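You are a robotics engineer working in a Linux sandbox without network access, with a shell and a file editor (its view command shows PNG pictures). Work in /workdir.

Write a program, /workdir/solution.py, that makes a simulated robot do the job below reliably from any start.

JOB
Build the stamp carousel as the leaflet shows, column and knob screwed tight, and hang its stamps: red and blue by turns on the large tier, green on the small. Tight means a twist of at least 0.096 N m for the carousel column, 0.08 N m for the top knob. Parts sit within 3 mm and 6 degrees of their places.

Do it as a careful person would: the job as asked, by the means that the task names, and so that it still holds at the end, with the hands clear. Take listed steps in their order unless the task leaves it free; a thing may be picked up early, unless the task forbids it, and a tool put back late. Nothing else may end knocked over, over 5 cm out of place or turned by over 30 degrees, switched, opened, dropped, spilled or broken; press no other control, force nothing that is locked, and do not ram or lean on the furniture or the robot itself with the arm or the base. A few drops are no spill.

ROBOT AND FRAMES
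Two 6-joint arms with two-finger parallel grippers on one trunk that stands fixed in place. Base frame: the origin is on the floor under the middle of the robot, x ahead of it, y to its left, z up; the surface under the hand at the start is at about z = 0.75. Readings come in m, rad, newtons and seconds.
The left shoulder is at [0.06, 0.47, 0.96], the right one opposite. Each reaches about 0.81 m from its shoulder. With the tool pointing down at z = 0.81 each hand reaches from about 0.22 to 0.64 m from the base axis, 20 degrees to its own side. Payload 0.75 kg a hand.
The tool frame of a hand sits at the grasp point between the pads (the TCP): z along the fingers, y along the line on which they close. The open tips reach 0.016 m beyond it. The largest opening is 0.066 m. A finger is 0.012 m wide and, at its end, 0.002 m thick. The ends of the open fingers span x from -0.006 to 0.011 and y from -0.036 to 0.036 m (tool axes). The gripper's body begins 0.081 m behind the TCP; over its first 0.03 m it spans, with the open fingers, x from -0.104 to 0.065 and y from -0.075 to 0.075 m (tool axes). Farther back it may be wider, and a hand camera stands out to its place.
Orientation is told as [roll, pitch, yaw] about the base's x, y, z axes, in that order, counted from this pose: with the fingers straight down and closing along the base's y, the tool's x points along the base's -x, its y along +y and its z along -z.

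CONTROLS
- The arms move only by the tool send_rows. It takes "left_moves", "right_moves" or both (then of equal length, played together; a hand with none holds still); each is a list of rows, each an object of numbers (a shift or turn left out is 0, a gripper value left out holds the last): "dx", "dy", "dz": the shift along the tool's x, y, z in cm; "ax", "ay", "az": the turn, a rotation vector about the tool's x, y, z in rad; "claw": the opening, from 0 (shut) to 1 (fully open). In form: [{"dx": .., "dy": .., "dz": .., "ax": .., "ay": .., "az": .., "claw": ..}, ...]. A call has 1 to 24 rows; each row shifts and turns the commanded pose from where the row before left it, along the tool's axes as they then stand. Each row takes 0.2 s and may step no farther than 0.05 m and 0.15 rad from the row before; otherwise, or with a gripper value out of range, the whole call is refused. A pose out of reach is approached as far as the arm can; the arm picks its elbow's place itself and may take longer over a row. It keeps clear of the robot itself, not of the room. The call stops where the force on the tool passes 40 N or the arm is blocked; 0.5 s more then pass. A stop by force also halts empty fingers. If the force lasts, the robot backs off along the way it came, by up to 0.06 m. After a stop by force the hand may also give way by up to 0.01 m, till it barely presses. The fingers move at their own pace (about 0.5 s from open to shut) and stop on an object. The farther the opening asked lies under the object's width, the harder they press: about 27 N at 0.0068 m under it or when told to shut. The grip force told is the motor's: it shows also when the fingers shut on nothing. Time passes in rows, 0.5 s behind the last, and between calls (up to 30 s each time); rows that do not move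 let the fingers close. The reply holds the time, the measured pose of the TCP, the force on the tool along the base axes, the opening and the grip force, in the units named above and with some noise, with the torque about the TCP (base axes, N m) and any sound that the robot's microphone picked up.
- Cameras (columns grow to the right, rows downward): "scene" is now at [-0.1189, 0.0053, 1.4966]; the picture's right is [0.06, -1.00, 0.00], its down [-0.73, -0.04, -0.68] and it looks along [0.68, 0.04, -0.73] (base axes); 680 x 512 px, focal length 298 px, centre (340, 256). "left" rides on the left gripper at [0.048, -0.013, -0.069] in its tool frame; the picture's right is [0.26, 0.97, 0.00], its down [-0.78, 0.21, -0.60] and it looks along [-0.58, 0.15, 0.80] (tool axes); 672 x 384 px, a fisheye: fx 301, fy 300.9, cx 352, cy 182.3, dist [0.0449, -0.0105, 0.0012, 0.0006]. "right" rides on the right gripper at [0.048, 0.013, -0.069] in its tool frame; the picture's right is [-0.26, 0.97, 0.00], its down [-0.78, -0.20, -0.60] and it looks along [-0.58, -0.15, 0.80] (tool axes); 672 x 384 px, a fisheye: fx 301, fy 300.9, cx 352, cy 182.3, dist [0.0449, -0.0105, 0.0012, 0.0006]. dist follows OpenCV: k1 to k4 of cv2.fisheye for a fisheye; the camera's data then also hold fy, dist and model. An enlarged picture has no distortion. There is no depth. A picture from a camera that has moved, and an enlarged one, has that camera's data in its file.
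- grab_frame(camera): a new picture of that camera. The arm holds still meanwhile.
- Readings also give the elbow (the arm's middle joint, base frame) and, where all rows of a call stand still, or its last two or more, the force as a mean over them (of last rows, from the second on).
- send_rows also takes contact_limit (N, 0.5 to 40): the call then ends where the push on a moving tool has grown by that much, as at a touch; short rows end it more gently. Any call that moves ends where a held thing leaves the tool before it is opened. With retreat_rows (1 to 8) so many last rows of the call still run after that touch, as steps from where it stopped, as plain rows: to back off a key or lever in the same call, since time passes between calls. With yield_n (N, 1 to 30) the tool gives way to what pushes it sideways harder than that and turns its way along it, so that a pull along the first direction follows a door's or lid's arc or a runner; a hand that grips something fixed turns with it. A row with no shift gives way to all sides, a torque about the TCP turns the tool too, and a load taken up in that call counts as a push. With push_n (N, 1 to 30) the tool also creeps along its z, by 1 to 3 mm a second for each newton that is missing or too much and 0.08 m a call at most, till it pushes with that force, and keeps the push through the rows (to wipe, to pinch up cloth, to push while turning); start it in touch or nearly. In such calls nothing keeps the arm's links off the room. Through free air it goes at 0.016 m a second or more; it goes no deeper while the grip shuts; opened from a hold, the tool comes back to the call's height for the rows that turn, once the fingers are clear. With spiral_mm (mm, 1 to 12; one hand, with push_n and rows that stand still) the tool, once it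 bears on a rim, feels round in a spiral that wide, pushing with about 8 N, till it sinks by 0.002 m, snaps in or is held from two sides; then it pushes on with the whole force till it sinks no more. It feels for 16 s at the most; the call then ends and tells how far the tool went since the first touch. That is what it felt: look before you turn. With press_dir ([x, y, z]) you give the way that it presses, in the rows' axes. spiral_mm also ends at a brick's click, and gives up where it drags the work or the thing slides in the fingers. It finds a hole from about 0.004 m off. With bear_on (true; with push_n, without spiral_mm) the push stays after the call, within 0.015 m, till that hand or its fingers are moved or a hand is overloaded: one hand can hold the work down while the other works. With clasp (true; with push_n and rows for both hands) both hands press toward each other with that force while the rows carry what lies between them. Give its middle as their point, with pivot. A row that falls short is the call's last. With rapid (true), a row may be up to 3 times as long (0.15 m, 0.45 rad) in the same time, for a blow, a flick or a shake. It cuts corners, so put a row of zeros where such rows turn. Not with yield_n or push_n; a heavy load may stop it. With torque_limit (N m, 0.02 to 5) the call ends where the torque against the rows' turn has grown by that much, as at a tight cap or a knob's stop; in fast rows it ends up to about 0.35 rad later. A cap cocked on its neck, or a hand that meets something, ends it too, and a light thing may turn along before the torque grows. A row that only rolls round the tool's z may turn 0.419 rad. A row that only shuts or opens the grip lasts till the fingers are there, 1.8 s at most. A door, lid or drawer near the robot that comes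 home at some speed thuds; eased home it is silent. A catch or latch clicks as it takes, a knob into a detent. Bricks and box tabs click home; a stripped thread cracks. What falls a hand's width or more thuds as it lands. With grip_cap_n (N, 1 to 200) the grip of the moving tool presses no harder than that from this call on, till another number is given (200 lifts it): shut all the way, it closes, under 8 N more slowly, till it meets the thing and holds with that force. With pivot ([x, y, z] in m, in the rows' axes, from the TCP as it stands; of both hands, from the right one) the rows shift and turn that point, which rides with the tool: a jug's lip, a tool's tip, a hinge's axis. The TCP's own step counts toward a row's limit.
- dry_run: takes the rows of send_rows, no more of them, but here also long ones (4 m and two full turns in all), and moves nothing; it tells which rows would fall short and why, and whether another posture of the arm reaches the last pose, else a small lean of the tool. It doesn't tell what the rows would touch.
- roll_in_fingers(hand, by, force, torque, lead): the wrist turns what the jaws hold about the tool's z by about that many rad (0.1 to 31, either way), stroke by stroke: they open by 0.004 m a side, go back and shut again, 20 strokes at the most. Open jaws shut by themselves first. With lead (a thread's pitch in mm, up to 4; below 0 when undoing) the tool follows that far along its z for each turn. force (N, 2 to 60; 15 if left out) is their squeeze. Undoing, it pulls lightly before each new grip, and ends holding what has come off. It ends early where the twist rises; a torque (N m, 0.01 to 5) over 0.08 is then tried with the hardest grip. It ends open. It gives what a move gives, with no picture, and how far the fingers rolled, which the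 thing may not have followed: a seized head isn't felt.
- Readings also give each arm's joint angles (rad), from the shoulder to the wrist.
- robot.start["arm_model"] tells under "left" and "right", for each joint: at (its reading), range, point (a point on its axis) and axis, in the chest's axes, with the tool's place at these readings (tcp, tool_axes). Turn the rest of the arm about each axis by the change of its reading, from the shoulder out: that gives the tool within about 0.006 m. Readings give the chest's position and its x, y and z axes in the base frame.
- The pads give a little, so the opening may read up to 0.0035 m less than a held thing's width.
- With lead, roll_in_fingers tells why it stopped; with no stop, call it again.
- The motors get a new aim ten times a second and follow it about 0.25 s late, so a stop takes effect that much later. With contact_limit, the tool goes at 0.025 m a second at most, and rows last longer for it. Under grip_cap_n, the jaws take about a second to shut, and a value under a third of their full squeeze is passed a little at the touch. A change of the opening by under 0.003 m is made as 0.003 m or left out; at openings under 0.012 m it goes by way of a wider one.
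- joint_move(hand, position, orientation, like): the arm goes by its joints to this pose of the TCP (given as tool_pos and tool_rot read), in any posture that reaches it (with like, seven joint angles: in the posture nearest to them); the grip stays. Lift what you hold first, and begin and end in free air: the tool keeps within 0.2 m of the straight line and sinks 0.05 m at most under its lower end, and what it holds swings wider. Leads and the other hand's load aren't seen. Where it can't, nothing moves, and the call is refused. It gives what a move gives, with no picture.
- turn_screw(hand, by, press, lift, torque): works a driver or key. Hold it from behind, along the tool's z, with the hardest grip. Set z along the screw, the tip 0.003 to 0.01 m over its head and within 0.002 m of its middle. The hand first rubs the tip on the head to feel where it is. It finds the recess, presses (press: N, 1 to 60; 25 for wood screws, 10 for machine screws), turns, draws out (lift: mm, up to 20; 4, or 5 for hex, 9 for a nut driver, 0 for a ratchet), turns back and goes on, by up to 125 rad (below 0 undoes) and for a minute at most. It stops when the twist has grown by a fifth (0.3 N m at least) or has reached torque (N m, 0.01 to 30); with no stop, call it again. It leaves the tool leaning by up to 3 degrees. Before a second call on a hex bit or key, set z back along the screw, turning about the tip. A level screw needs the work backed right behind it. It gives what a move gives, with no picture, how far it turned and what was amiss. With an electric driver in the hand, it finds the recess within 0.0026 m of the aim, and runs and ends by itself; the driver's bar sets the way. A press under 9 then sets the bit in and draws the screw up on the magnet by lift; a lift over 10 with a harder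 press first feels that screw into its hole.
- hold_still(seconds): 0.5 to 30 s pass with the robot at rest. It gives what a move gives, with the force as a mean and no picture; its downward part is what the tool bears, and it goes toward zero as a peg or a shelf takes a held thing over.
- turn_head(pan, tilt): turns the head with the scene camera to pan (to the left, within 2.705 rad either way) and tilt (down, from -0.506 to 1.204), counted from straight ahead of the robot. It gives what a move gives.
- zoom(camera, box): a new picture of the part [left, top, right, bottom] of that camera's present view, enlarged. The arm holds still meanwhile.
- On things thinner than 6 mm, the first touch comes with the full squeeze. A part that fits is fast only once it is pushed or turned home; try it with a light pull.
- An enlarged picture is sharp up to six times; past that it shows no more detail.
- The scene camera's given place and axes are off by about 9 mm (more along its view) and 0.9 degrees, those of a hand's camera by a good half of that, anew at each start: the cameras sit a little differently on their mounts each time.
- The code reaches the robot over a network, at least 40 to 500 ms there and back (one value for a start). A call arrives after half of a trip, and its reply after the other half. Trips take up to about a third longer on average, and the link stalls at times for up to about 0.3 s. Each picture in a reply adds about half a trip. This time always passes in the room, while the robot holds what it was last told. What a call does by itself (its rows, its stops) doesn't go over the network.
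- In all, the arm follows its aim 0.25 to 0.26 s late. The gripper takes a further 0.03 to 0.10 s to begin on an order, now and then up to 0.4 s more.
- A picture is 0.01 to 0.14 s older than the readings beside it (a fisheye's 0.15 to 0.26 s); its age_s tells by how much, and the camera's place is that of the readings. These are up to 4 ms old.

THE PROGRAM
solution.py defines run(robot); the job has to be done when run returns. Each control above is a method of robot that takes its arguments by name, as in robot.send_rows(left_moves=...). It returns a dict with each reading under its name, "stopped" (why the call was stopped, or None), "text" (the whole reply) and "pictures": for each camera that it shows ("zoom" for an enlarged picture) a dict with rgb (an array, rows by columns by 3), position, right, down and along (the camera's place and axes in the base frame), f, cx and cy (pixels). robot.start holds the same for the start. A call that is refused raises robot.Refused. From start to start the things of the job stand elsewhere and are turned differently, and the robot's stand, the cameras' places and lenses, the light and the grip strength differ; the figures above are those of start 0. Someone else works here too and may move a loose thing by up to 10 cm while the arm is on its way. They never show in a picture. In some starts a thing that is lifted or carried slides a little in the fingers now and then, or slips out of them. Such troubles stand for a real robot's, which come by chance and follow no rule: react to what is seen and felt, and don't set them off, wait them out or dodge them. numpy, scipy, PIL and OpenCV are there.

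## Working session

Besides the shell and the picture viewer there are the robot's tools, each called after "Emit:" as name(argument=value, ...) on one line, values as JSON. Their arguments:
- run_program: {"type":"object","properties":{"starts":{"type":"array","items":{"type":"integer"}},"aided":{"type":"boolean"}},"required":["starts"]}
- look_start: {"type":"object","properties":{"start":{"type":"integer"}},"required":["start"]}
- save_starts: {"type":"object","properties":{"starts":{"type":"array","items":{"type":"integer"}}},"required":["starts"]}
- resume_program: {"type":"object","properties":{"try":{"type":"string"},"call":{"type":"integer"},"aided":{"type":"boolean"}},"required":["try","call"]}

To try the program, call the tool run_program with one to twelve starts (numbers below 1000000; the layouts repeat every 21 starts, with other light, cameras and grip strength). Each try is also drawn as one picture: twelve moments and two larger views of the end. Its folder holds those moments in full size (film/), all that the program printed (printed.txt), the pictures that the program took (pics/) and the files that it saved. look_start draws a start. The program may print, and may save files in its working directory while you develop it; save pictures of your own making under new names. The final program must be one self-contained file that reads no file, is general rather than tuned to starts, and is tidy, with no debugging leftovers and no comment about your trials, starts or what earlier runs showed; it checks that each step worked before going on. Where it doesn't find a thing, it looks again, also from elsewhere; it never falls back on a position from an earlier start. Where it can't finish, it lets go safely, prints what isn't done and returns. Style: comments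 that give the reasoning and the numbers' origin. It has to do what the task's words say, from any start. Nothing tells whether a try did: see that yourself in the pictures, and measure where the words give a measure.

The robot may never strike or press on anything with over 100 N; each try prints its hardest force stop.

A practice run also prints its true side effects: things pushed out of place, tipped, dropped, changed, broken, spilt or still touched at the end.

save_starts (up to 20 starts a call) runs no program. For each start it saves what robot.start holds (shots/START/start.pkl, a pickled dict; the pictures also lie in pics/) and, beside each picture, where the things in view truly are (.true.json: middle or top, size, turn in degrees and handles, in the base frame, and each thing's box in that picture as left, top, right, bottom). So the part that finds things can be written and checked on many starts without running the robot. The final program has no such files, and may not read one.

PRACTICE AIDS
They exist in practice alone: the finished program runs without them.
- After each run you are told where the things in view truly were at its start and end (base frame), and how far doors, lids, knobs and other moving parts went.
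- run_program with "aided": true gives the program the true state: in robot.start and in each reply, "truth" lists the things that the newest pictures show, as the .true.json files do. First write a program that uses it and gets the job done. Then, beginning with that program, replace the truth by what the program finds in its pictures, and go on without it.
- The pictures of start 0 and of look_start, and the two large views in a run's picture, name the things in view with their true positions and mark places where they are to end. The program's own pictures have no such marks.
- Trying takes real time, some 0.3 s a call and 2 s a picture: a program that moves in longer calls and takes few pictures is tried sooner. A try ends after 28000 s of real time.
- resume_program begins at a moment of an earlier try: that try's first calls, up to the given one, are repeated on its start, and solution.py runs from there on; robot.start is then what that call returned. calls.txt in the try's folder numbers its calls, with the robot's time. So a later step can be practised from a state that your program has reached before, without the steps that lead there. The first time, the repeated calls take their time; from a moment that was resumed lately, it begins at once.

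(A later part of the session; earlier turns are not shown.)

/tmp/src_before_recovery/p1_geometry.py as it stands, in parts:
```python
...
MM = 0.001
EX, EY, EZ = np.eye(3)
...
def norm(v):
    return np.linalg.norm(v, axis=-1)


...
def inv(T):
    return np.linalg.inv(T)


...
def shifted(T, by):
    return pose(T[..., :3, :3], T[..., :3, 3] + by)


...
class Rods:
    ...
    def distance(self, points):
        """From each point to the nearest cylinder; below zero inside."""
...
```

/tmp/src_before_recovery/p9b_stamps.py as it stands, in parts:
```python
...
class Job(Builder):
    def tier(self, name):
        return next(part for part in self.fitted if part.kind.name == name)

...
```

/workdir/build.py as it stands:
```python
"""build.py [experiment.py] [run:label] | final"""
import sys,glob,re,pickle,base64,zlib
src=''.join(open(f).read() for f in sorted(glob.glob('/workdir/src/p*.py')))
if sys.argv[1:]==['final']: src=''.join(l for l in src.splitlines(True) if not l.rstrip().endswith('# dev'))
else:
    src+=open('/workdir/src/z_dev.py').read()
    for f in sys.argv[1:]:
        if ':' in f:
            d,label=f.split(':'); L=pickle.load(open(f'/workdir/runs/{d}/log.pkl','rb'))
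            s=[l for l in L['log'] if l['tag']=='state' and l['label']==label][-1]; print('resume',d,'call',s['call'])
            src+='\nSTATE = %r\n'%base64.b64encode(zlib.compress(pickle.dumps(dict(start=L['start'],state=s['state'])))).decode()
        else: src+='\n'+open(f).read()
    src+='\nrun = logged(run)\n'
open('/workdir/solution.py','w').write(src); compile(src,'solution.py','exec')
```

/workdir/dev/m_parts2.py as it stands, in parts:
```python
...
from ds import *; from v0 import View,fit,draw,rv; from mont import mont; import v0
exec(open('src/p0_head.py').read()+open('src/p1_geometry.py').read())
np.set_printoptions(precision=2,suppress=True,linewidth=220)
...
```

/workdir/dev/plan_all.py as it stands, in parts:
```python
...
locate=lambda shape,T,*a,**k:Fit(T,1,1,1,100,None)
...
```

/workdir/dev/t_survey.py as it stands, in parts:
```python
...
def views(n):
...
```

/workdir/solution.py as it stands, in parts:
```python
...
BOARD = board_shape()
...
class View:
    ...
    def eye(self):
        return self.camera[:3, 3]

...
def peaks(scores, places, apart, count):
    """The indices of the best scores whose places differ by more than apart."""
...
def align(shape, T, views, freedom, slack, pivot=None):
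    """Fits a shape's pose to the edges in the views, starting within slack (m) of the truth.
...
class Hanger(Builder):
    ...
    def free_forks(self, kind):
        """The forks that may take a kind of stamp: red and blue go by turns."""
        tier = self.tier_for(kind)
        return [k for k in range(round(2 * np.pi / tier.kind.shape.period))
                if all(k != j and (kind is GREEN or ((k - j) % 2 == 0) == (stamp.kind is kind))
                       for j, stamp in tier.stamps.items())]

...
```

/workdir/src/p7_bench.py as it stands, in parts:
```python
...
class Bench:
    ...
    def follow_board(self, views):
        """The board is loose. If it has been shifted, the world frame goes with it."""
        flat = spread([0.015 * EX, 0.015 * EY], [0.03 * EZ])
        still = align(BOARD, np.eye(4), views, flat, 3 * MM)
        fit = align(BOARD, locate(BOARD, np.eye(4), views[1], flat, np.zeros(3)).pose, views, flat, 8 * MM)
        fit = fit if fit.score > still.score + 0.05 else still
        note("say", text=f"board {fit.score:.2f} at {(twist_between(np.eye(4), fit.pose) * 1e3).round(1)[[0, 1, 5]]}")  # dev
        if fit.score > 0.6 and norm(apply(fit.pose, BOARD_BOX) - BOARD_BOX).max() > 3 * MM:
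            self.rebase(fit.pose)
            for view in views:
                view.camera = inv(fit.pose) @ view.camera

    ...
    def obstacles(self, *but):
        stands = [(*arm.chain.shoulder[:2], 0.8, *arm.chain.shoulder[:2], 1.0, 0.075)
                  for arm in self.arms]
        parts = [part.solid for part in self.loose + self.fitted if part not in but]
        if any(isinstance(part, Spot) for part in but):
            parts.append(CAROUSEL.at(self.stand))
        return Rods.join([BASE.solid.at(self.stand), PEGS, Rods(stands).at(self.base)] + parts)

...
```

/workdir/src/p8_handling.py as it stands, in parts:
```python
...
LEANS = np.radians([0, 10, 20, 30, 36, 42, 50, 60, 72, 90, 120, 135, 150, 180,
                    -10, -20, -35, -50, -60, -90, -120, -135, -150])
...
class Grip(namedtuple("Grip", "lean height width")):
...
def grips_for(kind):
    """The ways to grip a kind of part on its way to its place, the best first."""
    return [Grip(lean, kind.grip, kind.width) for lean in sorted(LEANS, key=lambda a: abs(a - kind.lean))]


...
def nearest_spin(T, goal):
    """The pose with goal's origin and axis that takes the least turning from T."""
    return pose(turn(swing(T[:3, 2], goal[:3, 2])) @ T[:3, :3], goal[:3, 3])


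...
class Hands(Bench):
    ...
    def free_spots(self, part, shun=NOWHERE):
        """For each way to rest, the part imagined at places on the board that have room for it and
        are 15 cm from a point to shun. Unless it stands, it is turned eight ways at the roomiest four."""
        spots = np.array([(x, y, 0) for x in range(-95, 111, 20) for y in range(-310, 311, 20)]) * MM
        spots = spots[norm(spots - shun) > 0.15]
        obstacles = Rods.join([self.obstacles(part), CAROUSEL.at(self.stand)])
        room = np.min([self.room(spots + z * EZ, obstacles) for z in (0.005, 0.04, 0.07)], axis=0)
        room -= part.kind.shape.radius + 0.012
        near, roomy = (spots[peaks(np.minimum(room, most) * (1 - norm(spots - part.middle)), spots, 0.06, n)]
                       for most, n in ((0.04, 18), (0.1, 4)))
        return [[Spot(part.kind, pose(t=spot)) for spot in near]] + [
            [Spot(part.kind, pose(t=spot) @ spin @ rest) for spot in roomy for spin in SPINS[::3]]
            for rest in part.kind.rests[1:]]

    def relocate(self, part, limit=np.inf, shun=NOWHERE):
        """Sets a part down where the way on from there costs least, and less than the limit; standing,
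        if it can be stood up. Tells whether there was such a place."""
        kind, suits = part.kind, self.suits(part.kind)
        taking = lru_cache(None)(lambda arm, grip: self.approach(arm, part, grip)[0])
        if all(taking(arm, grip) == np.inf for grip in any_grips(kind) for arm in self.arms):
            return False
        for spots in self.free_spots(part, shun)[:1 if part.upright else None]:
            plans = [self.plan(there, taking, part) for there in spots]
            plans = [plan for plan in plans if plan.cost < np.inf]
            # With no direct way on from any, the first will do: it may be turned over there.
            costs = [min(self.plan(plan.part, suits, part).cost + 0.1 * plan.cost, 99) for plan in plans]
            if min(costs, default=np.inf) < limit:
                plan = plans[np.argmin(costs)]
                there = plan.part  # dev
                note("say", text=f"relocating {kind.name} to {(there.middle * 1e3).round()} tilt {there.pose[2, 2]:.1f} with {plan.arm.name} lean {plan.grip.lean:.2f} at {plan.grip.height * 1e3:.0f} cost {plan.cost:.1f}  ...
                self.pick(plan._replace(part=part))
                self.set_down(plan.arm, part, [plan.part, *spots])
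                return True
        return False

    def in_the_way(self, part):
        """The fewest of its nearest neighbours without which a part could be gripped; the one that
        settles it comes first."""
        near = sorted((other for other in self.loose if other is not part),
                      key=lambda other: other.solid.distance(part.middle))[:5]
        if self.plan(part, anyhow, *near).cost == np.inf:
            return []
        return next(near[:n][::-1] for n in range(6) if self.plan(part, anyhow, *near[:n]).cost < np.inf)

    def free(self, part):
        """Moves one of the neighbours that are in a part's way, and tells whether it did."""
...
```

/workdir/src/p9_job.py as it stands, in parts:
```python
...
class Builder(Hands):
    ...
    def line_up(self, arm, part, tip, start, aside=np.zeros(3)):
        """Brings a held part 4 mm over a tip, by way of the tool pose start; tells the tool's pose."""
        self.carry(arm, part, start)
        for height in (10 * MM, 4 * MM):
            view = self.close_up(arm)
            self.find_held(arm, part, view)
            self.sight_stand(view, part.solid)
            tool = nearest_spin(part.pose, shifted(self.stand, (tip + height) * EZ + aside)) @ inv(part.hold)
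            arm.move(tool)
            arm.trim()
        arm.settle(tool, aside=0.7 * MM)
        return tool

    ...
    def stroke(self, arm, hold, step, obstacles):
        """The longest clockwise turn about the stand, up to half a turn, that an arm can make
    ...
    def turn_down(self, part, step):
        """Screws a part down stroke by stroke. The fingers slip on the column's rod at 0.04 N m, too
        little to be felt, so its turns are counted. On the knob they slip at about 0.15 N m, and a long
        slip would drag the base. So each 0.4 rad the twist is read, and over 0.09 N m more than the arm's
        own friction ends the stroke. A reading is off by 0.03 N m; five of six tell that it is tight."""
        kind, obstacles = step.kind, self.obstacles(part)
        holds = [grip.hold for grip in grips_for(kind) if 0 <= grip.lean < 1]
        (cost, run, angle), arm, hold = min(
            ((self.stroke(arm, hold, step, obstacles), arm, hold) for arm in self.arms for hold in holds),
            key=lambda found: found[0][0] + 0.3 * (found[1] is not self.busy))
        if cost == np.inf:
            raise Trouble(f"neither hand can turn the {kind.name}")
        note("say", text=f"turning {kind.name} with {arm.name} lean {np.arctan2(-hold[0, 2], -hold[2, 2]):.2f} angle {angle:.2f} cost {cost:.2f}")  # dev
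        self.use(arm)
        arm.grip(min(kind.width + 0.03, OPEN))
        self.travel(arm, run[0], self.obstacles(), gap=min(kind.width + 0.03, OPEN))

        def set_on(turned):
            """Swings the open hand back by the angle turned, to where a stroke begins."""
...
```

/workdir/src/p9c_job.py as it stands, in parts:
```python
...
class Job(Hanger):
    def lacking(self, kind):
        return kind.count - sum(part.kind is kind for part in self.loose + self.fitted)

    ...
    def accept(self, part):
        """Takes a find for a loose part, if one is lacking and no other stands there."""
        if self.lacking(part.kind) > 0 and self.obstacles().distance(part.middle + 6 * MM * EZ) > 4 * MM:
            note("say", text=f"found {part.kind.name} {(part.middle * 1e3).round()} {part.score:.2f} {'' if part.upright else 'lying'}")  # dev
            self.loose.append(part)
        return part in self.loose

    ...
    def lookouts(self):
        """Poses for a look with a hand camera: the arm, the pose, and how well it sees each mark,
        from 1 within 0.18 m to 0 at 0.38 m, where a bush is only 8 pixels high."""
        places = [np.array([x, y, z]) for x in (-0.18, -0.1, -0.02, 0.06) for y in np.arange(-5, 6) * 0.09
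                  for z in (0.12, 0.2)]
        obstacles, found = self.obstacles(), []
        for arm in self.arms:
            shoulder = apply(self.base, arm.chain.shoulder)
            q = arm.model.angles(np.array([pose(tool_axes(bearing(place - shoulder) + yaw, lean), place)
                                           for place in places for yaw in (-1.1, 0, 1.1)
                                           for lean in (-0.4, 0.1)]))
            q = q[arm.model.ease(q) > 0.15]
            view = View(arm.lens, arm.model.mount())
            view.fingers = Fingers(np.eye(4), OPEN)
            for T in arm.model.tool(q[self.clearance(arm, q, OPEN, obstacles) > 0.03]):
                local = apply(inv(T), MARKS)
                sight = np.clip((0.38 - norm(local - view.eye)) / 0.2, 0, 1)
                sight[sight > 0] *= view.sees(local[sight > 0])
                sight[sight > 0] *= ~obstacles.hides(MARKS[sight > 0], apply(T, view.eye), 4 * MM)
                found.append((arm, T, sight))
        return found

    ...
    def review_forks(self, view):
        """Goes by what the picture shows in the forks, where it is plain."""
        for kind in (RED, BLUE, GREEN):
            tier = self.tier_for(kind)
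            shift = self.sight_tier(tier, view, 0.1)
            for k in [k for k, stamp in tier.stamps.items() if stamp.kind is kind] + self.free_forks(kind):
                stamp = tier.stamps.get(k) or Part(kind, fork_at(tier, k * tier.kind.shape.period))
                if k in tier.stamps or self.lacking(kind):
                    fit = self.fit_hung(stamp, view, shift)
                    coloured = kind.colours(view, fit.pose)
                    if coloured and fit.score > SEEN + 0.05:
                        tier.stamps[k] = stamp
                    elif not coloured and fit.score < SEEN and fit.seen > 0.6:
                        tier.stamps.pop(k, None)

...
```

```bash
cd /workdir && python3 - <<'E'
def sub(p,old,new):
    p='src/'+p; s=open(p).read(); assert s.count(old)==1,(p,old,s.count(old)); open(p,'w').write(s.replace(old,new))
s=open('src/p1_geometry.py').read(); open('src/p1_geometry.py','w').write('\n\n'+s.lstrip('\n'))
sub('p7_bench.py',"""        fit = align(BOARD, locate(BOARD, np.eye(4), views[1], flat, np.zeros(3)).pose, views, flat, 8 * MM)
""","""        rough = locate(BOARD, np.eye(4), views[1], flat, np.zeros(3))
        fit = align(BOARD, rough.pose, views, flat, 8 * MM)
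""")
sub('p8_handling.py',"""    return [Grip(lean, kind.grip, kind.width) for lean in sorted(LEANS, key=lambda a: abs(a - kind.lean))]
""","""    leans = sorted(LEANS, key=lambda lean: abs(lean - kind.lean))
    return [Grip(lean, kind.grip, kind.width) for lean in leans]
""")
sub('p8_handling.py','''        """For each way to rest, the part imagined at places on the board that have room for it and
        are 15 cm from a point to shun. Unless it stands, it is turned eight ways at the roomiest four."""
''','''        """For each way to rest, the part imagined at places on the board that have room for it and
        are 15 cm from a point to shun. Unless it stands, it is turned eight ways at the roomiest
        four."""
''')
sub('p8_handling.py',"""        near, roomy = (spots[peaks(np.minimum(room, most) * (1 - norm(spots - part.middle)), spots, 0.06, n)]
                       for most, n in ((0.04, 18), (0.1, 4)))
""","""        nearness = 1 - norm(spots - part.middle)
        near, roomy = (spots[peaks(np.minimum(room, most) * nearness, spots, 0.06, count)]
                       for most, count in ((0.04, 18), (0.1, 4)))
""")
sub('p8_handling.py',"""            costs = [min(self.plan(plan.part, suits, part).cost + 0.1 * plan.cost, 99) for plan in plans]
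""","""            costs = [min(self.plan(plan.part, suits, part).cost + 0.1 * plan.cost, 99)
                     for plan in plans]
""")
sub('p8_handling.py',"""        return next(near[:n][::-1] for n in range(6) if self.plan(part, anyhow, *near[:n]).cost < np.inf)
""","""        return next(near[:n][::-1] for n in range(6)
                    if self.plan(part, anyhow, *near[:n]).cost < np.inf)
""")
sub('p9_job.py',"""            tool = nearest_spin(part.pose, shifted(self.stand, (tip + height) * EZ + aside)) @ inv(part.hold)
""","""            goal = shifted(self.stand, (tip + height) * EZ + aside)
            tool = nearest_spin(part.pose, goal) @ inv(part.hold)
""")
sub('p9_job.py','''        """Screws a part down stroke by stroke. The fingers slip on the column's rod at 0.04 N m, too
        little to be felt, so its turns are counted. On the knob they slip at about 0.15 N m, and a long
        slip would drag the base. So each 0.4 rad the twist is read, and over 0.09 N m more than the arm's
        own friction ends the stroke. A reading is off by 0.03 N m; five of six tell that it is tight."""
''','''        """Screws a part down stroke by stroke. The fingers slip on the column's rod at 0.04 N m, too
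        little to be felt, so its turns are counted. On the knob they slip at about 0.15 N m, and a
        long slip would drag the base. So each 0.4 rad the twist is read, and over 0.09 N m more than
        the arm's own friction ends the stroke. A reading is off by 0.03 N m; five of six tell that it
        is tight."""
''')
sub('p9_job.py',"""            ((self.stroke(arm, hold, step, obstacles), arm, hold) for arm in self.arms for hold in holds),
""","""            ((self.stroke(arm, hold, step, obstacles), arm, hold)
             for arm in self.arms for hold in holds),
""")
sub('p9c_job.py',"""        if self.lacking(part.kind) > 0 and self.obstacles().distance(part.middle + 6 * MM * EZ) > 4 * MM:
""","""        vacant = self.obstacles().distance(part.middle + 6 * MM * EZ) > 4 * MM
        if self.lacking(part.kind) > 0 and vacant:
""")
sub('p9c_job.py',"""        places = [np.array([x, y, z]) for x in (-0.18, -0.1, -0.02, 0.06) for y in np.arange(-5, 6) * 0.09
                  for z in (0.12, 0.2)]
""","""        places = [np.array([x, y, z]) for x in (-0.18, -0.1, -0.02, 0.06)
                  for y in np.arange(-5, 6) * 0.09 for z in (0.12, 0.2)]
""")
sub('p9c_job.py',"""            for k in [k for k, stamp in tier.stamps.items() if stamp.kind is kind] + self.free_forks(kind):
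""","""            taken = [k for k, stamp in tier.stamps.items() if stamp.kind is kind]
            for k in taken + self.free_forks(kind):
""")
E
python3 build.py final && awk 'length>104' solution.py; python3 build.py && pkill -f plan_all; timeout 400 python3 dev/plan_all.py 16 2>&1 | cut -c1-900; cat dev/stop.py; tail -3 solution.py; grep -n "^STATE" solution.py | cut -c1-80
```

```text
16 1570s 600 calls cpu 123:  [relocating bush to [-95. 130.  10.] tilt 0.0 with left lean 1.26 at 8 cost 4.5 later 3.3] col:l-0(1.6) 63s, [turning column with left lean -0.00 angle 3.14 cost 1.21] 196s, bus:l20(2.4) 37s, lar:l30(1.9) 38s, sle:l-0(1.0) 40s, sma:l-0(0.9) 35s, bus:l50(2.7) 40s, kno:l10(2.6) 39s, [turning knob with left lean -0.00 angle 3.14 cost 1.22] 394s, red:r30(1.2) 39s, red:l20(1.3) 42s, red:l20(1.3) pl 65s, red:r30(1.3) pl 94s, blu:r30(1.2) 27s, blu:r30(1.2) pr 47s, blu:r30(1.2) pl 86s, blu:r30(1.3) pl 85s, gre:l20(1.1) 42s, gre:l20(1.1) 26s, gre:l20(1.1) pl 55s, gre:r30(1.2) pl 65s, pr 11s
STOP=11
    SHOWN.append(cv2.imencode('.jpg', cv2.resize(im, (478, 360), interpolation=cv2.INTER_AREA)[:, 59:419], [1, 85])[1]); note('fit', what='peek', score=0, seen=0, n=COUNT['show']); COUNT['show'] += 1

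run = logged(run)
2711:STATE, STOP = None, 99
```

Emit:
run_program(starts=[21,23,26,28,29,31,34,37,40,45,51,54], aided=false)

```text
start 21: the program ran to its end; ended at 2186 s after 986 calls; force stops 0; side effects: none; picture: runs/023_start21/film.png
truly, at the start (base frame, m): brass bush middle [0.319, 0.189, 0.767], turned -79.0 degrees; brass bush middle [0.39, 0.265, 0.767], turned -90.0 degrees; spacer sleeve middle [0.54, 0.4, 0.787], turned -90.0 degrees; large tier middle [0.401, 0.4, 0.771], turned -68.0 degrees; small tier middle [0.511, 0.288, 0.77], turned -45.0 degrees; red round stamp middle [0.409, -0.05, 0.795], turned -90.0 degrees; blue round stamp middle [0.361, 0.005, 0.795], turned 112.0 degrees; red round stamp middle [0.455, -0.097, 0.795], turned 135.0 degrees; blue round stamp middle [0.395, -0.181, 0.795], turned -170.0 degrees; red round stamp middle [0.351, -0.253, 0.783], turned 72.0 degrees; blue round stamp middle [0.511, -0.067, 0.795], turned -142.0 degrees; red round stamp middle [0.343, -0.05, 0.795], turned -90.0 degrees; blue round stamp middle [0.406, -0.124, 0.795], turned -92.0 degrees; green round stamp middle [0.475, 0.008, 0.795], turned -90.0 degrees; green round stamp middle [0.343, -0.108, 0.795], turned -90.0 degrees; green round stamp middle [0.501, -0.255, 0.762], turned 5.0 degrees
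truly, at the end (base frame, m): brass bush middle [0.428, 0.157, 0.923], turned -112.0 degrees; spacer sleeve middle [0.429, 0.157, 0.876], turned -154.0 degrees; large tier middle [0.429, 0.157, 0.841], turned -117.0 degrees; small tier middle [0.428, 0.157, 0.909], turned -74.0 degrees; red round stamp middle [0.449, 0.091, 0.821], turned -87.0 degrees; blue round stamp middle [0.46, 0.22, 0.821], turned -21.0 degrees; red round stamp middle [0.407, 0.224, 0.821], turned -43.0 degrees; blue round stamp middle [0.396, 0.095, 0.821], turned 133.0 degrees; red round stamp middle [0.495, 0.177, 0.821], turned 119.0 degrees; blue round stamp middle [0.491, 0.125, 0.821], turned -64.0 degrees; red round stamp middle [0.362, 0.137, 0.821], turned 141.0 degrees; blue round stamp middle [0.367, 0.19, 0.821], turned 137.0 degrees; green round stamp middle [0.386, 0.145, 0.89], turned -117.0 degrees; green round stamp middle [0.415, 0.199, 0.89], turned -89.0 degrees; green round stamp middle [0.44, 0.115, 0.89], turned 167.0 degrees; green round stamp middle [0.47, 0.168, 0.89], turned 145.0 degrees
Mishap: the left arm was stopped on its way.
Mishap: the large tier isn't to be seen.
The carousel is built and hung.

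start 23: the program ran to its end; ended at 1899 s after 850 calls; force stops 0; side effects: none; picture: runs/023_start23/film.png
truly, at the start (base frame, m): brass bush middle [0.294, 0.278, 0.759], turned 92.0 degrees; brass bush middle [0.39, 0.315, 0.767], turned -90.0 degrees; spacer sleeve middle [0.538, 0.589, 0.775], turned 88.0 degrees; large tier middle [0.401, 0.45, 0.771], turned -68.0 degrees; small tier middle [0.511, 0.338, 0.77], turned -45.0 degrees; red round stamp middle [0.409, 0.0, 0.795], turned -90.0 degrees; blue round stamp middle [0.32, 0.044, 0.795], turned 136.0 degrees; red round stamp middle [0.504, -0.068, 0.795], turned -115.0 degrees; blue round stamp middle [0.443, -0.167, 0.783], turned -119.0 degrees; red round stamp middle [0.322, -0.102, 0.795], turned -90.0 degrees; blue round stamp middle [0.475, 0.0, 0.795], turned -90.0 degrees; red round stamp middle [0.348, -0.007, 0.795], turned 17.0 degrees; blue round stamp middle [0.432, -0.085, 0.795], turned 176.0 degrees; green round stamp middle [0.512, 0.048, 0.795], turned -136.0 degrees; green round stamp middle [0.311, -0.058, 0.795], turned 155.0 degrees; green round stamp middle [0.518, -0.125, 0.795], turned -159.0 degrees
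truly, at the end (base frame, m): brass bush middle [0.423, 0.2, 0.923], turned -65.0 degrees; spacer sleeve middle [0.423, 0.2, 0.876], turned 71.0 degrees; large tier middle [0.423, 0.201, 0.841], turned -77.0 degrees; small tier middle [0.423, 0.2, 0.909], turned -164.0 degrees; red round stamp middle [0.407, 0.269, 0.821], turned -138.0 degrees; blue round stamp middle [0.483, 0.164, 0.821], turned -30.0 degrees; red round stamp middle [0.44, 0.132, 0.821], turned -7.0 degrees; blue round stamp middle [0.386, 0.141, 0.821], turned -30.0 degrees; red round stamp middle [0.491, 0.215, 0.821], turned 138.0 degrees; blue round stamp middle [0.46, 0.262, 0.821], turned -135.0 degrees; red round stamp middle [0.355, 0.185, 0.821], turned 60.0 degrees; blue round stamp middle [0.364, 0.237, 0.821], turned 128.0 degrees; green round stamp middle [0.411, 0.242, 0.89], turned -165.0 degrees; green round stamp middle [0.466, 0.211, 0.89], turned 40.0 degrees; green round stamp middle [0.381, 0.189, 0.89], turned -111.0 degrees; green round stamp middle [0.435, 0.158, 0.89], turned -55.0 degrees
The carousel is built and hung.

start 26: the program ran to its end; ended at 2018 s after 882 calls; force stops 0; side effects: none; picture: runs/023_start26/film.png
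truly, at the start (base frame, m): brass bush middle [0.316, 0.105, 0.767], turned 109.0 degrees; brass bush middle [0.39, 0.115, 0.767], turned -90.0 degrees; spacer sleeve middle [0.54, 0.25, 0.787], turned -90.0 degrees; large tier middle [0.401, 0.25, 0.771], turned -68.0 degrees; small tier middle [0.511, 0.138, 0.77], turned -45.0 degrees; red round stamp middle [0.409, -0.2, 0.795], turned -90.0 degrees; blue round stamp middle [0.343, -0.142, 0.795], turned -90.0 degrees; red round stamp middle [0.523, -0.247, 0.795], turned 141.0 degrees; blue round stamp middle [0.36, -0.37, 0.783], turned -51.0 degrees; red round stamp middle [0.311, -0.4, 0.783], turned 164.0 degrees; blue round stamp middle [0.475, -0.2, 0.795], turned -90.0 degrees; red round stamp middle [0.343, -0.2, 0.795], turned -90.0 degrees; blue round stamp middle [0.387, -0.287, 0.795], turned 135.0 degrees; green round stamp middle [0.475, -0.142, 0.795], turned -90.0 degrees; green round stamp middle [0.324, -0.26, 0.795], turned -85.0 degrees; green round stamp middle [0.524, -0.387, 0.783], turned -13.0 degrees
truly, at the end (base frame, m): brass bush middle [0.439, 0.015, 0.923], turned -6.0 degrees; spacer sleeve middle [0.438, 0.015, 0.876], turned 177.0 degrees; large tier middle [0.439, 0.016, 0.841], turned -78.0 degrees; small tier middle [0.439, 0.016, 0.909], turned 101.0 degrees; red round stamp middle [0.454, -0.052, 0.821], turned -150.0 degrees; blue round stamp middle [0.381, 0.055, 0.821], turned -95.0 degrees; red round stamp middle [0.37, 0.003, 0.821], turned 160.0 degrees; blue round stamp middle [0.401, -0.042, 0.821], turned -116.0 degrees; red round stamp middle [0.426, 0.084, 0.821], turned -66.0 degrees; blue round stamp middle [0.477, 0.074, 0.821], turned 75.0 degrees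; red round stamp middle [0.508, 0.029, 0.821], turned -87.0 degrees; blue round stamp middle [0.497, -0.024, 0.821], turned 173.0 degrees; green round stamp middle [0.482, 0.024, 0.89], turned 56.0 degrees; green round stamp middle [0.396, 0.008, 0.89], turned 146.0 degrees; green round stamp middle [0.449, -0.027, 0.89], turned 146.0 degrees; green round stamp middle [0.431, 0.059, 0.89], turned 57.0 degrees
The carousel is built and hung.

start 28: the program ran to its end; ended at 1984 s after 866 calls; force stops 0; side effects: none; picture: runs/023_start28/film.png
truly, at the start (base frame, m): brass bush middle [0.458, 0.115, 0.767], turned 137.0 degrees; brass bush middle [0.29, 0.215, 0.767], turned -90.0 degrees; spacer sleeve middle [0.453, 0.457, 0.775], turned -2.0 degrees; large tier middle [0.301, 0.35, 0.771], turned -68.0 degrees; small tier middle [0.411, 0.238, 0.77], turned -45.0 degrees; red round stamp middle [0.329, -0.11, 0.795], turned 142.0 degrees; blue round stamp middle [0.243, -0.042, 0.795], turned -90.0 degrees; red round stamp middle [0.393, -0.149, 0.795], turned -3.0 degrees; blue round stamp middle [0.275, -0.293, 0.783], turned -130.0 degrees; red round stamp middle [0.243, -0.216, 0.795], turned -90.0 degrees; blue round stamp middle [0.405, -0.096, 0.795], turned -44.0 degrees; red round stamp middle [0.243, -0.1, 0.795], turned -90.0 degrees; blue round stamp middle [0.309, -0.158, 0.795], turned -90.0 degrees; green round stamp middle [0.375, -0.042, 0.795], turned -90.0 degrees; green round stamp middle [0.212, -0.143, 0.795], turned -16.0 degrees; green round stamp middle [0.395, -0.274, 0.783], turned 97.0 degrees
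truly, at the end (base frame, m): brass bush middle [0.321, 0.103, 0.923], turned 22.0 degrees; large tier middle [0.321, 0.102, 0.841], turned 107.0 degrees; small tier middle [0.321, 0.103, 0.909], turned 16.0 degrees; red round stamp middle [0.255, 0.083, 0.821], turned -134.0 degrees; blue round stamp middle [0.382, 0.069, 0.821], turned 45.0 degrees; red round stamp middle [0.3, 0.17, 0.821], turned -31.0 degrees; blue round stamp middle [0.288, 0.041, 0.821], turned -36.0 degrees; red round stamp middle [0.388, 0.123, 0.821], turned -75.0 degrees; blue round stamp middle [0.355, 0.165, 0.821], turned 79.0 degrees; red round stamp middle [0.343, 0.036, 0.821], turned -97.0 degrees; blue round stamp middle [0.258, 0.135, 0.821], turned -99.0 degrees; green round stamp middle [0.309, 0.144, 0.89], turned 145.0 degrees; green round stamp middle [0.334, 0.061, 0.89], turned 97.0 degrees; green round stamp middle [0.279, 0.092, 0.89], turned 150.0 degrees; green round stamp middle [0.364, 0.115, 0.89], turned -6.0 degrees; carousel column middle [0.321, 0.102, 0.862], turned -54.0 degrees
Mishap: the red stamp isn't to be seen in the fingers.
The carousel is built and hung.

start 29: the program ran to its end; ended at 1957 s after 883 calls; force stops 0; side effects: none; picture: runs/023_start29/film.png
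truly, at the start (base frame, m): brass bush middle [0.337, 0.168, 0.767], turned -90.0 degrees; brass bush middle [0.39, 0.165, 0.767], turned -90.0 degrees; spacer sleeve middle [0.567, 0.299, 0.787], turned -61.0 degrees; large tier middle [0.401, 0.3, 0.771], turned -68.0 degrees; small tier middle [0.511, 0.188, 0.77], turned -45.0 degrees; red round stamp middle [0.409, -0.15, 0.795], turned -90.0 degrees; blue round stamp middle [0.318, -0.076, 0.795], turned 143.0 degrees; red round stamp middle [0.521, -0.223, 0.795], turned -167.0 degrees; blue round stamp middle [0.43, -0.288, 0.795], turned -39.0 degrees; red round stamp middle [0.359, -0.315, 0.783], turned -77.0 degrees; blue round stamp middle [0.495, -0.16, 0.795], turned 112.0 degrees; red round stamp middle [0.343, -0.15, 0.795], turned -90.0 degrees; blue round stamp middle [0.407, -0.232, 0.795], turned -122.0 degrees; green round stamp middle [0.474, -0.073, 0.795], turned -89.0 degrees; green round stamp middle [0.334, -0.241, 0.795], turned 116.0 degrees; green round stamp middle [0.493, -0.289, 0.795], turned 159.0 degrees
truly, at the end (base frame, m): brass bush middle [0.43, 0.055, 0.923], turned 122.0 degrees; spacer sleeve middle [0.43, 0.054, 0.876], turned -91.0 degrees; large tier middle [0.43, 0.055, 0.841], turned -78.0 degrees; small tier middle [0.43, 0.055, 0.909], turned 101.0 degrees; red round stamp middle [0.446, -0.013, 0.821], turned -90.0 degrees; blue round stamp middle [0.468, 0.114, 0.821], turned 20.0 degrees; red round stamp middle [0.361, 0.041, 0.821], turned -134.0 degrees; blue round stamp middle [0.393, -0.004, 0.821], turned 63.0 degrees; red round stamp middle [0.499, 0.069, 0.821], turned -6.0 degrees; blue round stamp middle [0.49, 0.018, 0.821], turned -99.0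 degrees; red round stamp middle [0.415, 0.124, 0.821], turned -62.0 degrees; blue round stamp middle [0.371, 0.094, 0.821], turned -129.0 degrees; green round stamp middle [0.473, 0.064, 0.89], turned 88.0 degrees; green round stamp middle [0.388, 0.047, 0.89], turned -162.0 degrees; green round stamp middle [0.439, 0.012, 0.89], turned -84.0 degrees; green round stamp middle [0.422, 0.101, 0.89], turned 78.0 degrees
The carousel is built and hung.

start 31: the program ran to its end; ended at 1959 s after 826 calls; force stops 0; side effects: none; picture: runs/023_start31/film.png
truly, at the start (base frame, m): brass bush middle [0.267, 0.118, 0.767], turned 142.0 degrees; brass bush middle [0.34, 0.315, 0.767], turned -90.0 degrees; spacer sleeve middle [0.498, 0.473, 0.787], turned -111.0 degrees; large tier middle [0.351, 0.45, 0.771], turned -68.0 degrees; small tier middle [0.461, 0.338, 0.77], turned -45.0 degrees; red round stamp middle [0.359, 0.0, 0.795], turned -90.0 degrees; blue round stamp middle [0.293, 0.058, 0.795], turned -90.0 degrees; red round stamp middle [0.43, -0.084, 0.795], turned -22.0 degrees; blue round stamp middle [0.36, -0.192, 0.762], turned 2.0 degrees; red round stamp middle [0.281, -0.103, 0.795], turned 88.0 degrees; blue round stamp middle [0.467, -0.004, 0.795], turned 177.0 degrees; red round stamp middle [0.293, 0.0, 0.795], turned -90.0 degrees; blue round stamp middle [0.359, -0.058, 0.795], turned -90.0 degrees; green round stamp middle [0.425, 0.058, 0.795], turned -90.0 degrees; green round stamp middle [0.293, -0.058, 0.795], turned -90.0 degrees; green round stamp middle [0.41, -0.177, 0.783], turned 135.0 degrees
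truly, at the end (base frame, m): brass bush middle [0.379, 0.202, 0.923], turned 15.0 degrees; spacer sleeve middle [0.379, 0.202, 0.876], turned -156.0 degrees; large tier middle [0.379, 0.202, 0.841], turned -73.0 degrees; small tier middle [0.379, 0.202, 0.909], turned -163.0 degrees; red round stamp middle [0.312, 0.181, 0.821], turned -58.0 degrees; blue round stamp middle [0.317, 0.234, 0.821], turned -164.0 degrees; red round stamp middle [0.399, 0.136, 0.821], turned -4.0 degrees; blue round stamp middle [0.347, 0.14, 0.821], turned 125.0 degrees; red round stamp middle [0.358, 0.269, 0.821], turned 45.0 degrees; blue round stamp middle [0.412, 0.263, 0.821], turned 148.0 degrees; red round stamp middle [0.446, 0.222, 0.821], turned 168.0 degrees; blue round stamp middle [0.44, 0.169, 0.821], turned 97.0 degrees; green round stamp middle [0.42, 0.214, 0.89], turned 117.0 degrees; green round stamp middle [0.391, 0.16, 0.89], turned 91.0 degrees; green round stamp middle [0.337, 0.189, 0.89], turned 66.0 degrees; green round stamp middle [0.366, 0.244, 0.89], turned -45.0 degrees
The carousel is built and hung.

start 34: the program ran to its end; ended at 2065 s after 959 calls; force stops 0; side effects: none; picture: runs/023_start34/film.png
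truly, at the start (base frame, m): brass bush middle [0.317, 0.097, 0.767], turned 62.0 degrees; brass bush middle [0.39, 0.165, 0.767], turned -90.0 degrees; spacer sleeve middle [0.495, 0.448, 0.775], turned -3.0 degrees; large tier middle [0.401, 0.3, 0.771], turned -68.0 degrees; small tier middle [0.511, 0.188, 0.77], turned -45.0 degrees; red round stamp middle [0.409, -0.15, 0.795], turned -90.0 degrees; blue round stamp middle [0.307, -0.07, 0.795], turned -36.0 degrees; red round stamp middle [0.472, -0.235, 0.795], turned -100.0 degrees; blue round stamp middle [0.424, -0.265, 0.795], turned 57.0 degrees; red round stamp middle [0.364, -0.294, 0.795], turned 147.0 degrees; blue round stamp middle [0.521, -0.166, 0.795], turned 50.0 degrees; red round stamp middle [0.343, -0.15, 0.795], turned -90.0 degrees; blue round stamp middle [0.409, -0.208, 0.795], turned -90.0 degrees; green round stamp middle [0.475, -0.092, 0.795], turned -90.0 degrees; green round stamp middle [0.321, -0.195, 0.795], turned 67.0 degrees; green round stamp middle [0.484, -0.286, 0.795], turned 115.0 degrees
truly, at the end (base frame, m): brass bush middle [0.434, 0.048, 0.923], turned -17.0 degrees; spacer sleeve middle [0.434, 0.048, 0.876], turned -160.0 degrees; large tier middle [0.434, 0.048, 0.841], turned -177.0 degrees; small tier middle [0.434, 0.048, 0.909], turned -86.0 degrees; red round stamp middle [0.43, 0.118, 0.821], turned 74.0 degrees; blue round stamp middle [0.486, 0.002, 0.821], turned -13.0 degrees; red round stamp middle [0.365, 0.045, 0.821], turned -51.0 degrees; blue round stamp middle [0.387, -0.003, 0.821], turned -179.0 degrees; red round stamp middle [0.507, 0.053, 0.821], turned -148.0 degrees; blue round stamp middle [0.481, 0.099, 0.821], turned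 -149.0 degrees; red round stamp middle [0.439, -0.022, 0.821], turned -86.0 degrees; blue round stamp middle [0.382, 0.094, 0.821], turned 138.0 degrees; green round stamp middle [0.477, 0.051, 0.89], turned 83.0 degrees; green round stamp middle [0.438, 0.005, 0.89], turned 60.0 degrees; green round stamp middle [0.391, 0.046, 0.89], turned 58.0 degrees; green round stamp middle [0.43, 0.092, 0.89], turned 105.0 degrees
Mishap: the left arm was stopped on its way.
Mishap: the left arm was stopped on its way.
Mishap: the left arm was stopped on its way.
The carousel is built and hung.

start 37: the program ran to its end; ended at 2086 s after 836 calls; force stops 0; side effects: none; picture: runs/023_start37/film.png
truly, at the start (base frame, m): brass bush middle [0.243, 0.101, 0.759], turned -97.0 degrees; brass bush middle [0.34, 0.265, 0.767], turned -90.0 degrees; spacer sleeve middle [0.519, 0.558, 0.775], turned -68.0 degrees; large tier middle [0.351, 0.4, 0.771], turned -68.0 degrees; small tier middle [0.461, 0.288, 0.77], turned -45.0 degrees; red round stamp middle [0.359, -0.05, 0.795], turned -90.0 degrees; blue round stamp middle [0.293, 0.008, 0.795], turned -90.0 degrees; red round stamp middle [0.457, -0.098, 0.795], turned 150.0 degrees; blue round stamp middle [0.319, -0.253, 0.783], turned 57.0 degrees; red round stamp middle [0.258, -0.18, 0.795], turned 152.0 degrees; blue round stamp middle [0.425, -0.05, 0.795], turned -90.0 degrees; red round stamp middle [0.293, -0.05, 0.795], turned -90.0 degrees; blue round stamp middle [0.321, -0.093, 0.795], turned 83.0 degrees; green round stamp middle [0.409, -0.003, 0.795], turned -67.0 degrees; green round stamp middle [0.263, -0.091, 0.795], turned 105.0 degrees; green round stamp middle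 [0.408, -0.262, 0.783], turned -58.0 degrees
truly, at the end (base frame, m): brass bush middle [0.368, 0.153, 0.923], turned 180.0 degrees; spacer sleeve middle [0.368, 0.153, 0.876], turned -71.0 degrees; large tier middle [0.368, 0.153, 0.841], turned -31.0 degrees; small tier middle [0.368, 0.153, 0.909], turned -76.0 degrees; red round stamp middle [0.436, 0.17, 0.821], turned -61.0 degrees; blue round stamp middle [0.404, 0.214, 0.821], turned 45.0 degrees; red round stamp middle [0.386, 0.084, 0.821], turned 152.0 degrees; blue round stamp middle [0.332, 0.091, 0.821], turned -5.0 degrees; red round stamp middle [0.352, 0.221, 0.821], turned -103.0 degrees; blue round stamp middle [0.308, 0.189, 0.821], turned 134.0 degrees; red round stamp middle [0.301, 0.135, 0.821], turned -31.0 degrees; blue round stamp middle [0.429, 0.115, 0.821], turned -98.0 degrees; green round stamp middle [0.357, 0.197, 0.89], turned 156.0 degrees; green round stamp middle [0.41, 0.162, 0.89], turned 23.0 degrees; green round stamp middle [0.379, 0.111, 0.89], turned -89.0 degrees; green round stamp middle [0.325, 0.143, 0.89], turned -137.0 degrees
The carousel is built and hung.

start 40: the program ran to its end; ended at 2202 s after 876 calls; force stops 0; side effects: none; picture: runs/023_start40/film.png
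truly, at the start (base frame, m): brass bush middle [0.262, 0.013, 0.767], turned 12.0 degrees; brass bush middle [0.34, 0.165, 0.767], turned -90.0 degrees; spacer sleeve middle [0.518, 0.428, 0.775], turned -121.0 degrees; large tier middle [0.351, 0.3, 0.771], turned -68.0 degrees; small tier middle [0.461, 0.188, 0.77], turned -45.0 degrees; red round stamp middle [0.337, -0.153, 0.795], turned -163.0 degrees; blue round stamp middle [0.262, -0.084, 0.795], turned 4.0 degrees; red round stamp middle [0.47, -0.237, 0.795], turned 140.0 degrees; blue round stamp middle [0.363, -0.337, 0.783], turned 119.0 degrees; red round stamp middle [0.286, -0.326, 0.783], turned 25.0 degrees; blue round stamp middle [0.427, -0.166, 0.795], turned 10.0 degrees; red round stamp middle [0.267, -0.156, 0.795], turned -30.0 degrees; blue round stamp middle [0.372, -0.261, 0.795], turned 135.0 degrees; green round stamp middle [0.413, -0.092, 0.795], turned 175.0 degrees; green round stamp middle [0.261, -0.22, 0.795], turned 111.0 degrees; green round stamp middle [0.431, -0.286, 0.795], turned 118.0 degrees
truly, at the end (base frame, m): brass bush middle [0.381, 0.049, 0.923], turned 29.0 degrees; spacer sleeve middle [0.381, 0.05, 0.876], turned 162.0 degrees; large tier middle [0.381, 0.05, 0.841], turned -71.0 degrees; small tier middle [0.382, 0.049, 0.909], turned 106.0 degrees; red round stamp middle [0.405, -0.015, 0.821], turned 5.0 degrees; blue round stamp middle [0.318, 0.081, 0.821], turned -52.0 degrees; red round stamp middle [0.316, 0.026, 0.821], turned -123.0 degrees; blue round stamp middle [0.35, -0.013, 0.821], turned -147.0 degrees; red round stamp middle [0.358, 0.115, 0.821], turned 45.0 degrees; blue round stamp middle [0.411, 0.113, 0.821], turned -120.0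 degrees; red round stamp middle [0.447, 0.073, 0.821], turned -145.0 degrees; blue round stamp middle [0.444, 0.019, 0.821], turned -56.0 degrees; green round stamp middle [0.37, 0.091, 0.89], turned -6.0 degrees; green round stamp middle [0.34, 0.036, 0.89], turned -172.0 degrees; green round stamp middle [0.424, 0.062, 0.89], turned -1.0 degrees; green round stamp middle [0.394, 0.007, 0.89], turned 139.0 degrees
The carousel is built and hung.

start 45: the program ran to its end; ended at 2183 s after 885 calls; force stops 0; side effects: none; picture: runs/023_start45/film.png
truly, at the start (base frame, m): brass bush middle [0.272, 0.18, 0.767], turned 123.0 degrees; brass bush middle [0.34, 0.265, 0.767], turned -90.0 degrees; spacer sleeve middle [0.494, 0.524, 0.757], turned 2.0 degrees; large tier middle [0.351, 0.4, 0.771], turned -68.0 degrees; small tier middle [0.461, 0.288, 0.77], turned -45.0 degrees; red round stamp middle [0.333, -0.051, 0.795], turned 150.0 degrees; blue round stamp middle [0.269, 0.017, 0.795], turned 38.0 degrees; red round stamp middle [0.425, -0.108, 0.795], turned -90.0 degrees; blue round stamp middle [0.395, -0.213, 0.783], turned 68.0 degrees; red round stamp middle [0.28, -0.245, 0.783], turned 176.0 degrees; blue round stamp middle [0.469, -0.086, 0.795], turned -177.0 degrees; red round stamp middle [0.282, -0.051, 0.795], turned -12.0 degrees; blue round stamp middle [0.337, -0.108, 0.795], turned -59.0 degrees; green round stamp middle [0.411, -0.026, 0.795], turned -56.0 degrees; green round stamp middle [0.258, -0.153, 0.795], turned 100.0 degrees; green round stamp middle [0.468, -0.189, 0.795], turned -85.0 degrees
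truly, at the end (base frame, m): brass bush middle [0.384, 0.146, 0.923], turned 102.0 degrees; spacer sleeve middle [0.384, 0.146, 0.876], turned -18.0 degrees; large tier middle [0.384, 0.146, 0.841], turned 61.0 degrees; small tier middle [0.384, 0.146, 0.909], turned -71.0 degrees; red round stamp middle [0.451, 0.167, 0.821], turned 18.0 degrees; blue round stamp middle [0.322, 0.18, 0.821], turned -22.0 degrees; red round stamp middle [0.405, 0.08, 0.821], turned 48.0 degrees; blue round stamp middle [0.352, 0.085, 0.821], turned 159.0 degrees; red round stamp middle [0.365, 0.214, 0.821], turned -20.0 degrees; blue round stamp middle [0.419, 0.208, 0.821], turned 79.0 degrees; red round stamp middle [0.317, 0.126, 0.821], turned 20.0 degrees; blue round stamp middle [0.445, 0.113, 0.821], turned 94.0 degrees; green round stamp middle [0.426, 0.161, 0.89], turned 175.0 degrees; green round stamp middle [0.398, 0.105, 0.89], turned -126.0 degrees; green round stamp middle [0.342, 0.132, 0.89], turned -39.0 degrees; green round stamp middle [0.37, 0.19, 0.89], turned 153.0 degrees
The carousel is built and hung.

start 51: the program ran to its end; ended at 2037 s after 927 calls; force stops 0; side effects: none; picture: runs/023_start51/film.png
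truly, at the start (base frame, m): brass bush middle [0.337, 0.168, 0.767], turned -90.0 degrees; brass bush middle [0.39, 0.165, 0.767], turned -90.0 degrees; spacer sleeve middle [0.579, 0.436, 0.775], turned 155.0 degrees; large tier middle [0.401, 0.3, 0.771], turned -67.0 degrees; small tier middle [0.511, 0.188, 0.77], turned -45.0 degrees; red round stamp middle [0.409, -0.15, 0.795], turned -90.0 degrees; blue round stamp middle [0.343, -0.092, 0.795], turned -90.0 degrees; red round stamp middle [0.458, -0.208, 0.795], turned -101.0 degrees; blue round stamp middle [0.44, -0.274, 0.795], turned 84.0 degrees; red round stamp middle [0.379, -0.349, 0.762], turned -178.0 degrees; blue round stamp middle [0.513, -0.15, 0.795], turned -53.0 degrees; red round stamp middle [0.329, -0.146, 0.795], turned 46.0 degrees; blue round stamp middle [0.409, -0.208, 0.795], turned -90.0 degrees; green round stamp middle [0.469, -0.066, 0.795], turned -90.0 degrees; green round stamp middle [0.374, -0.256, 0.795], turned 172.0 degrees; green round stamp middle [0.523, -0.326, 0.783], turned -146.0 degrees
truly, at the end (base frame, m): brass bush middle [0.421, 0.053, 0.923], turned 49.0 degrees; spacer sleeve middle [0.422, 0.052, 0.876], turned -92.0 degrees; large tier middle [0.422, 0.053, 0.841], turned -173.0 degrees; small tier middle [0.421, 0.053, 0.909], turned 9.0 degrees; red round stamp middle [0.412, 0.123, 0.821], turned -126.0 degrees; blue round stamp middle [0.464, 0.109, 0.821], turned 141.0 degrees; red round stamp middle [0.353, 0.045, 0.821], turned -36.0 degrees; blue round stamp middle [0.379, -0.002, 0.821], turned 153.0 degrees; red round stamp middle [0.491, 0.062, 0.821], turned 112.0 degrees; blue round stamp middle [0.476, 0.01, 0.821], turned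 56.0 degrees; red round stamp middle [0.432, -0.017, 0.821], turned -170.0 degrees; blue round stamp middle [0.366, 0.095, 0.821], turned -110.0 degrees; green round stamp middle [0.414, 0.097, 0.89], turned 176.0 degrees; green round stamp middle [0.429, 0.01, 0.89], turned -41.0 degrees; green round stamp middle [0.378, 0.047, 0.89], turned -99.0 degrees; green round stamp middle [0.467, 0.061, 0.89], turned -51.0 degrees
Mishap: the sleeve isn't to be seen in the fingers.
Mishap: the sleeve isn't to be seen in the fingers.
The carousel is built and hung.

start 54: the program ran to its end; ended at 2100 s after 931 calls; force stops 0; side effects: none; picture: runs/023_start54/film.png
truly, at the start (base frame, m): brass bush middle [0.433, 0.115, 0.767], turned 84.0 degrees; brass bush middle [0.29, 0.215, 0.767], turned -90.0 degrees; spacer sleeve middle [0.494, 0.453, 0.775], turned 11.0 degrees; large tier middle [0.301, 0.35, 0.771], turned -68.0 degrees; small tier middle [0.411, 0.238, 0.77], turned -45.0 degrees; red round stamp middle [0.309, -0.1, 0.795], turned -90.0 degrees; blue round stamp middle [0.243, -0.042, 0.795], turned -90.0 degrees; red round stamp middle [0.36, -0.168, 0.795], turned -23.0 degrees; blue round stamp middle [0.345, -0.295, 0.762], turned 179.0 degrees; red round stamp middle [0.219, -0.236, 0.795], turned -77.0 degrees; blue round stamp middle [0.375, -0.1, 0.795], turned -90.0 degrees; red round stamp middle [0.261, -0.114, 0.795], turned 176.0 degrees; blue round stamp middle [0.311, -0.145, 0.795], turned 106.0 degrees; green round stamp middle [0.375, -0.042, 0.795], turned -90.0 degrees; green round stamp middle [0.254, -0.189, 0.795], turned -17.0 degrees; green round stamp middle [0.412, -0.21, 0.795], turned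 -12.0 degrees
truly, at the end (base frame, m): brass bush middle [0.325, 0.106, 0.923], turned 80.0 degrees; spacer sleeve middle [0.326, 0.105, 0.876], turned -34.0 degrees; large tier middle [0.326, 0.106, 0.841], turned -23.0 degrees; small tier middle [0.325, 0.106, 0.909], turned -67.0 degrees; red round stamp middle [0.299, 0.17, 0.821], turned 127.0 degrees; blue round stamp middle [0.389, 0.077, 0.821], turned 50.0 degrees; red round stamp middle [0.352, 0.041, 0.821], turned 154.0 degrees; blue round stamp middle [0.297, 0.041, 0.821], turned -56.0 degrees; red round stamp middle [0.391, 0.133, 0.821], turned -173.0 degrees; blue round stamp middle [0.353, 0.171, 0.821], turned 141.0 degrees; red round stamp middle [0.261, 0.081, 0.821], turned -115.0 degrees; blue round stamp middle [0.26, 0.133, 0.821], turned 84.0 degrees; green round stamp middle [0.285, 0.089, 0.89], turned -112.0 degrees; green round stamp middle [0.343, 0.066, 0.89], turned 90.0 degrees; green round stamp middle [0.365, 0.123, 0.89], turned -165.0 degrees; green round stamp middle [0.308, 0.146, 0.89], turned 99.0 degrees
The carousel is built and hung.
```

```bash
cd /workdir && ls runs/023_start34 && cat runs/023_start34/printed.txt && cat dev/r.py && ls dev
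```

```text
calls.txt
film
film.png
log.pkl
pics
printed.txt
solution.py
Mishap: the left arm was stopped on its way.
Mishap: the left arm was stopped on its way.
Mishap: the left arm was stopped on its way.
The carousel is built and hung.
"""r.py RUN [first last]: summary of a run's log + montage of shown fits in /tmp/a.png"""
exec(open('/workdir/dev/lib.py').read())
L=load(sys.argv[1]); c0=int(sys.argv[2]) if len(sys.argv)>2 else 0; c1=int(sys.argv[3]) if len(sys.argv)>3 else 10**6
np.set_printoptions(precision=1,suppress=True,linewidth=220)
idx=[]
for l in L['log']:
    if not c0<=l['call']<=c1: continue
    if l['tag']=='sink' and l['radius']<.002 and l['miss'][2]>-.003 and 'V' not in os.environ: continue
    t=l['tag']; h=f"c{l['call']} t{l['t']:.0f}"
    if t=='fit' and l['what'] not in('board','fingers'): idx.append(l['n'])
    if t in('resting','held'):
        k=KINDS[l['name'].replace(' SLID','')]; g=k.grip*EZ
        print(h,t,l['name'],f"{l['score']:.2f} {l['seen']:.2f}",'grip',apply(l['now'],g)*1e3,'d',(apply(l['now'],g)-apply(l['was'],g))*1e3,'rot',np.degrees(twist_between(l['was'],l['now'])[3:]))
    elif t=='stack': print(h,t,f"{l['score']:.2f} {l['seen']:.2f}",l['now'][:3,3]*1e3)
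    elif t=='gripped': print(h,t,l['name'],f"gap {l['gap']*1e3:.1f}",'miss',l['miss']*1e3)
    elif t=='where': print(h,l['what'],l['p'],'tilt',np.degrees(l['axis'][:2]),'f',np.array(l['f']),'tq',l['tq'],f"gap {l['gap']*1e3:.1f}",l['stopped'] or '',' | '.join(x for x in l['text'].split('\n') if not x.startswith(('t:','left_','right_','chest','head pan','left joints','right joints'))))
    elif t=='sink': print(h,f"sink {l['drop']*1e3:.0f} r{l['radius']*1e3:.1f}",l['miss']*1e3)
    elif t=='plan': print(h,'plan',l['name'],l['arm'],f"{l['cost']:.1f}",'' if l['hold'] is None else f"lean {np.degrees(np.arctan2(-l['hold'][0,2],-l['hold'][2,2])):.0f}")
    elif t=='state': print(h,'STATE',l['label'])
    elif t=='crash': print(h,l['text'][-90:].strip())
    elif t=='say': print(h,l['text'])
idx=idx[-24:]
if idx: shown(L,idx,cols=min(4,len(idx)) if len(idx)<=12 else 6,scale=1 if len(idx)<=12 else 0.75)
b_held.py
b_pool.py
b_sleeve.py
b_stock.py
b_survey.py
common.py
dry.py
ds.py
ed.py
fake.py
kin0.py
lay0.pkl
lay12.pkl
lay14.pkl
lay16.pkl
lay19.pkl
lay2.pkl
lay3.pkl
lay5.pkl
lay7.pkl
lay9.pkl
lib.py
m_board.py
m_board2.py
m_board3.py
m_finger.py
m_kin.py
m_kin2.py
m_parts.py
m_parts2.py
m_stamp.py
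m_tier.py
m_tier2.py
m_tier3.py
mk_layouts.py
plan_all.py
plan_drop.py
plan_from.py
plan_roll.py
r.py
stop.py
t_survey.py
top.py
v0.py
x1.py
x2.py
x3.py
x4.py
x5.py
x6.py
x7.py
x8.py
x9.py
x_base.py
```

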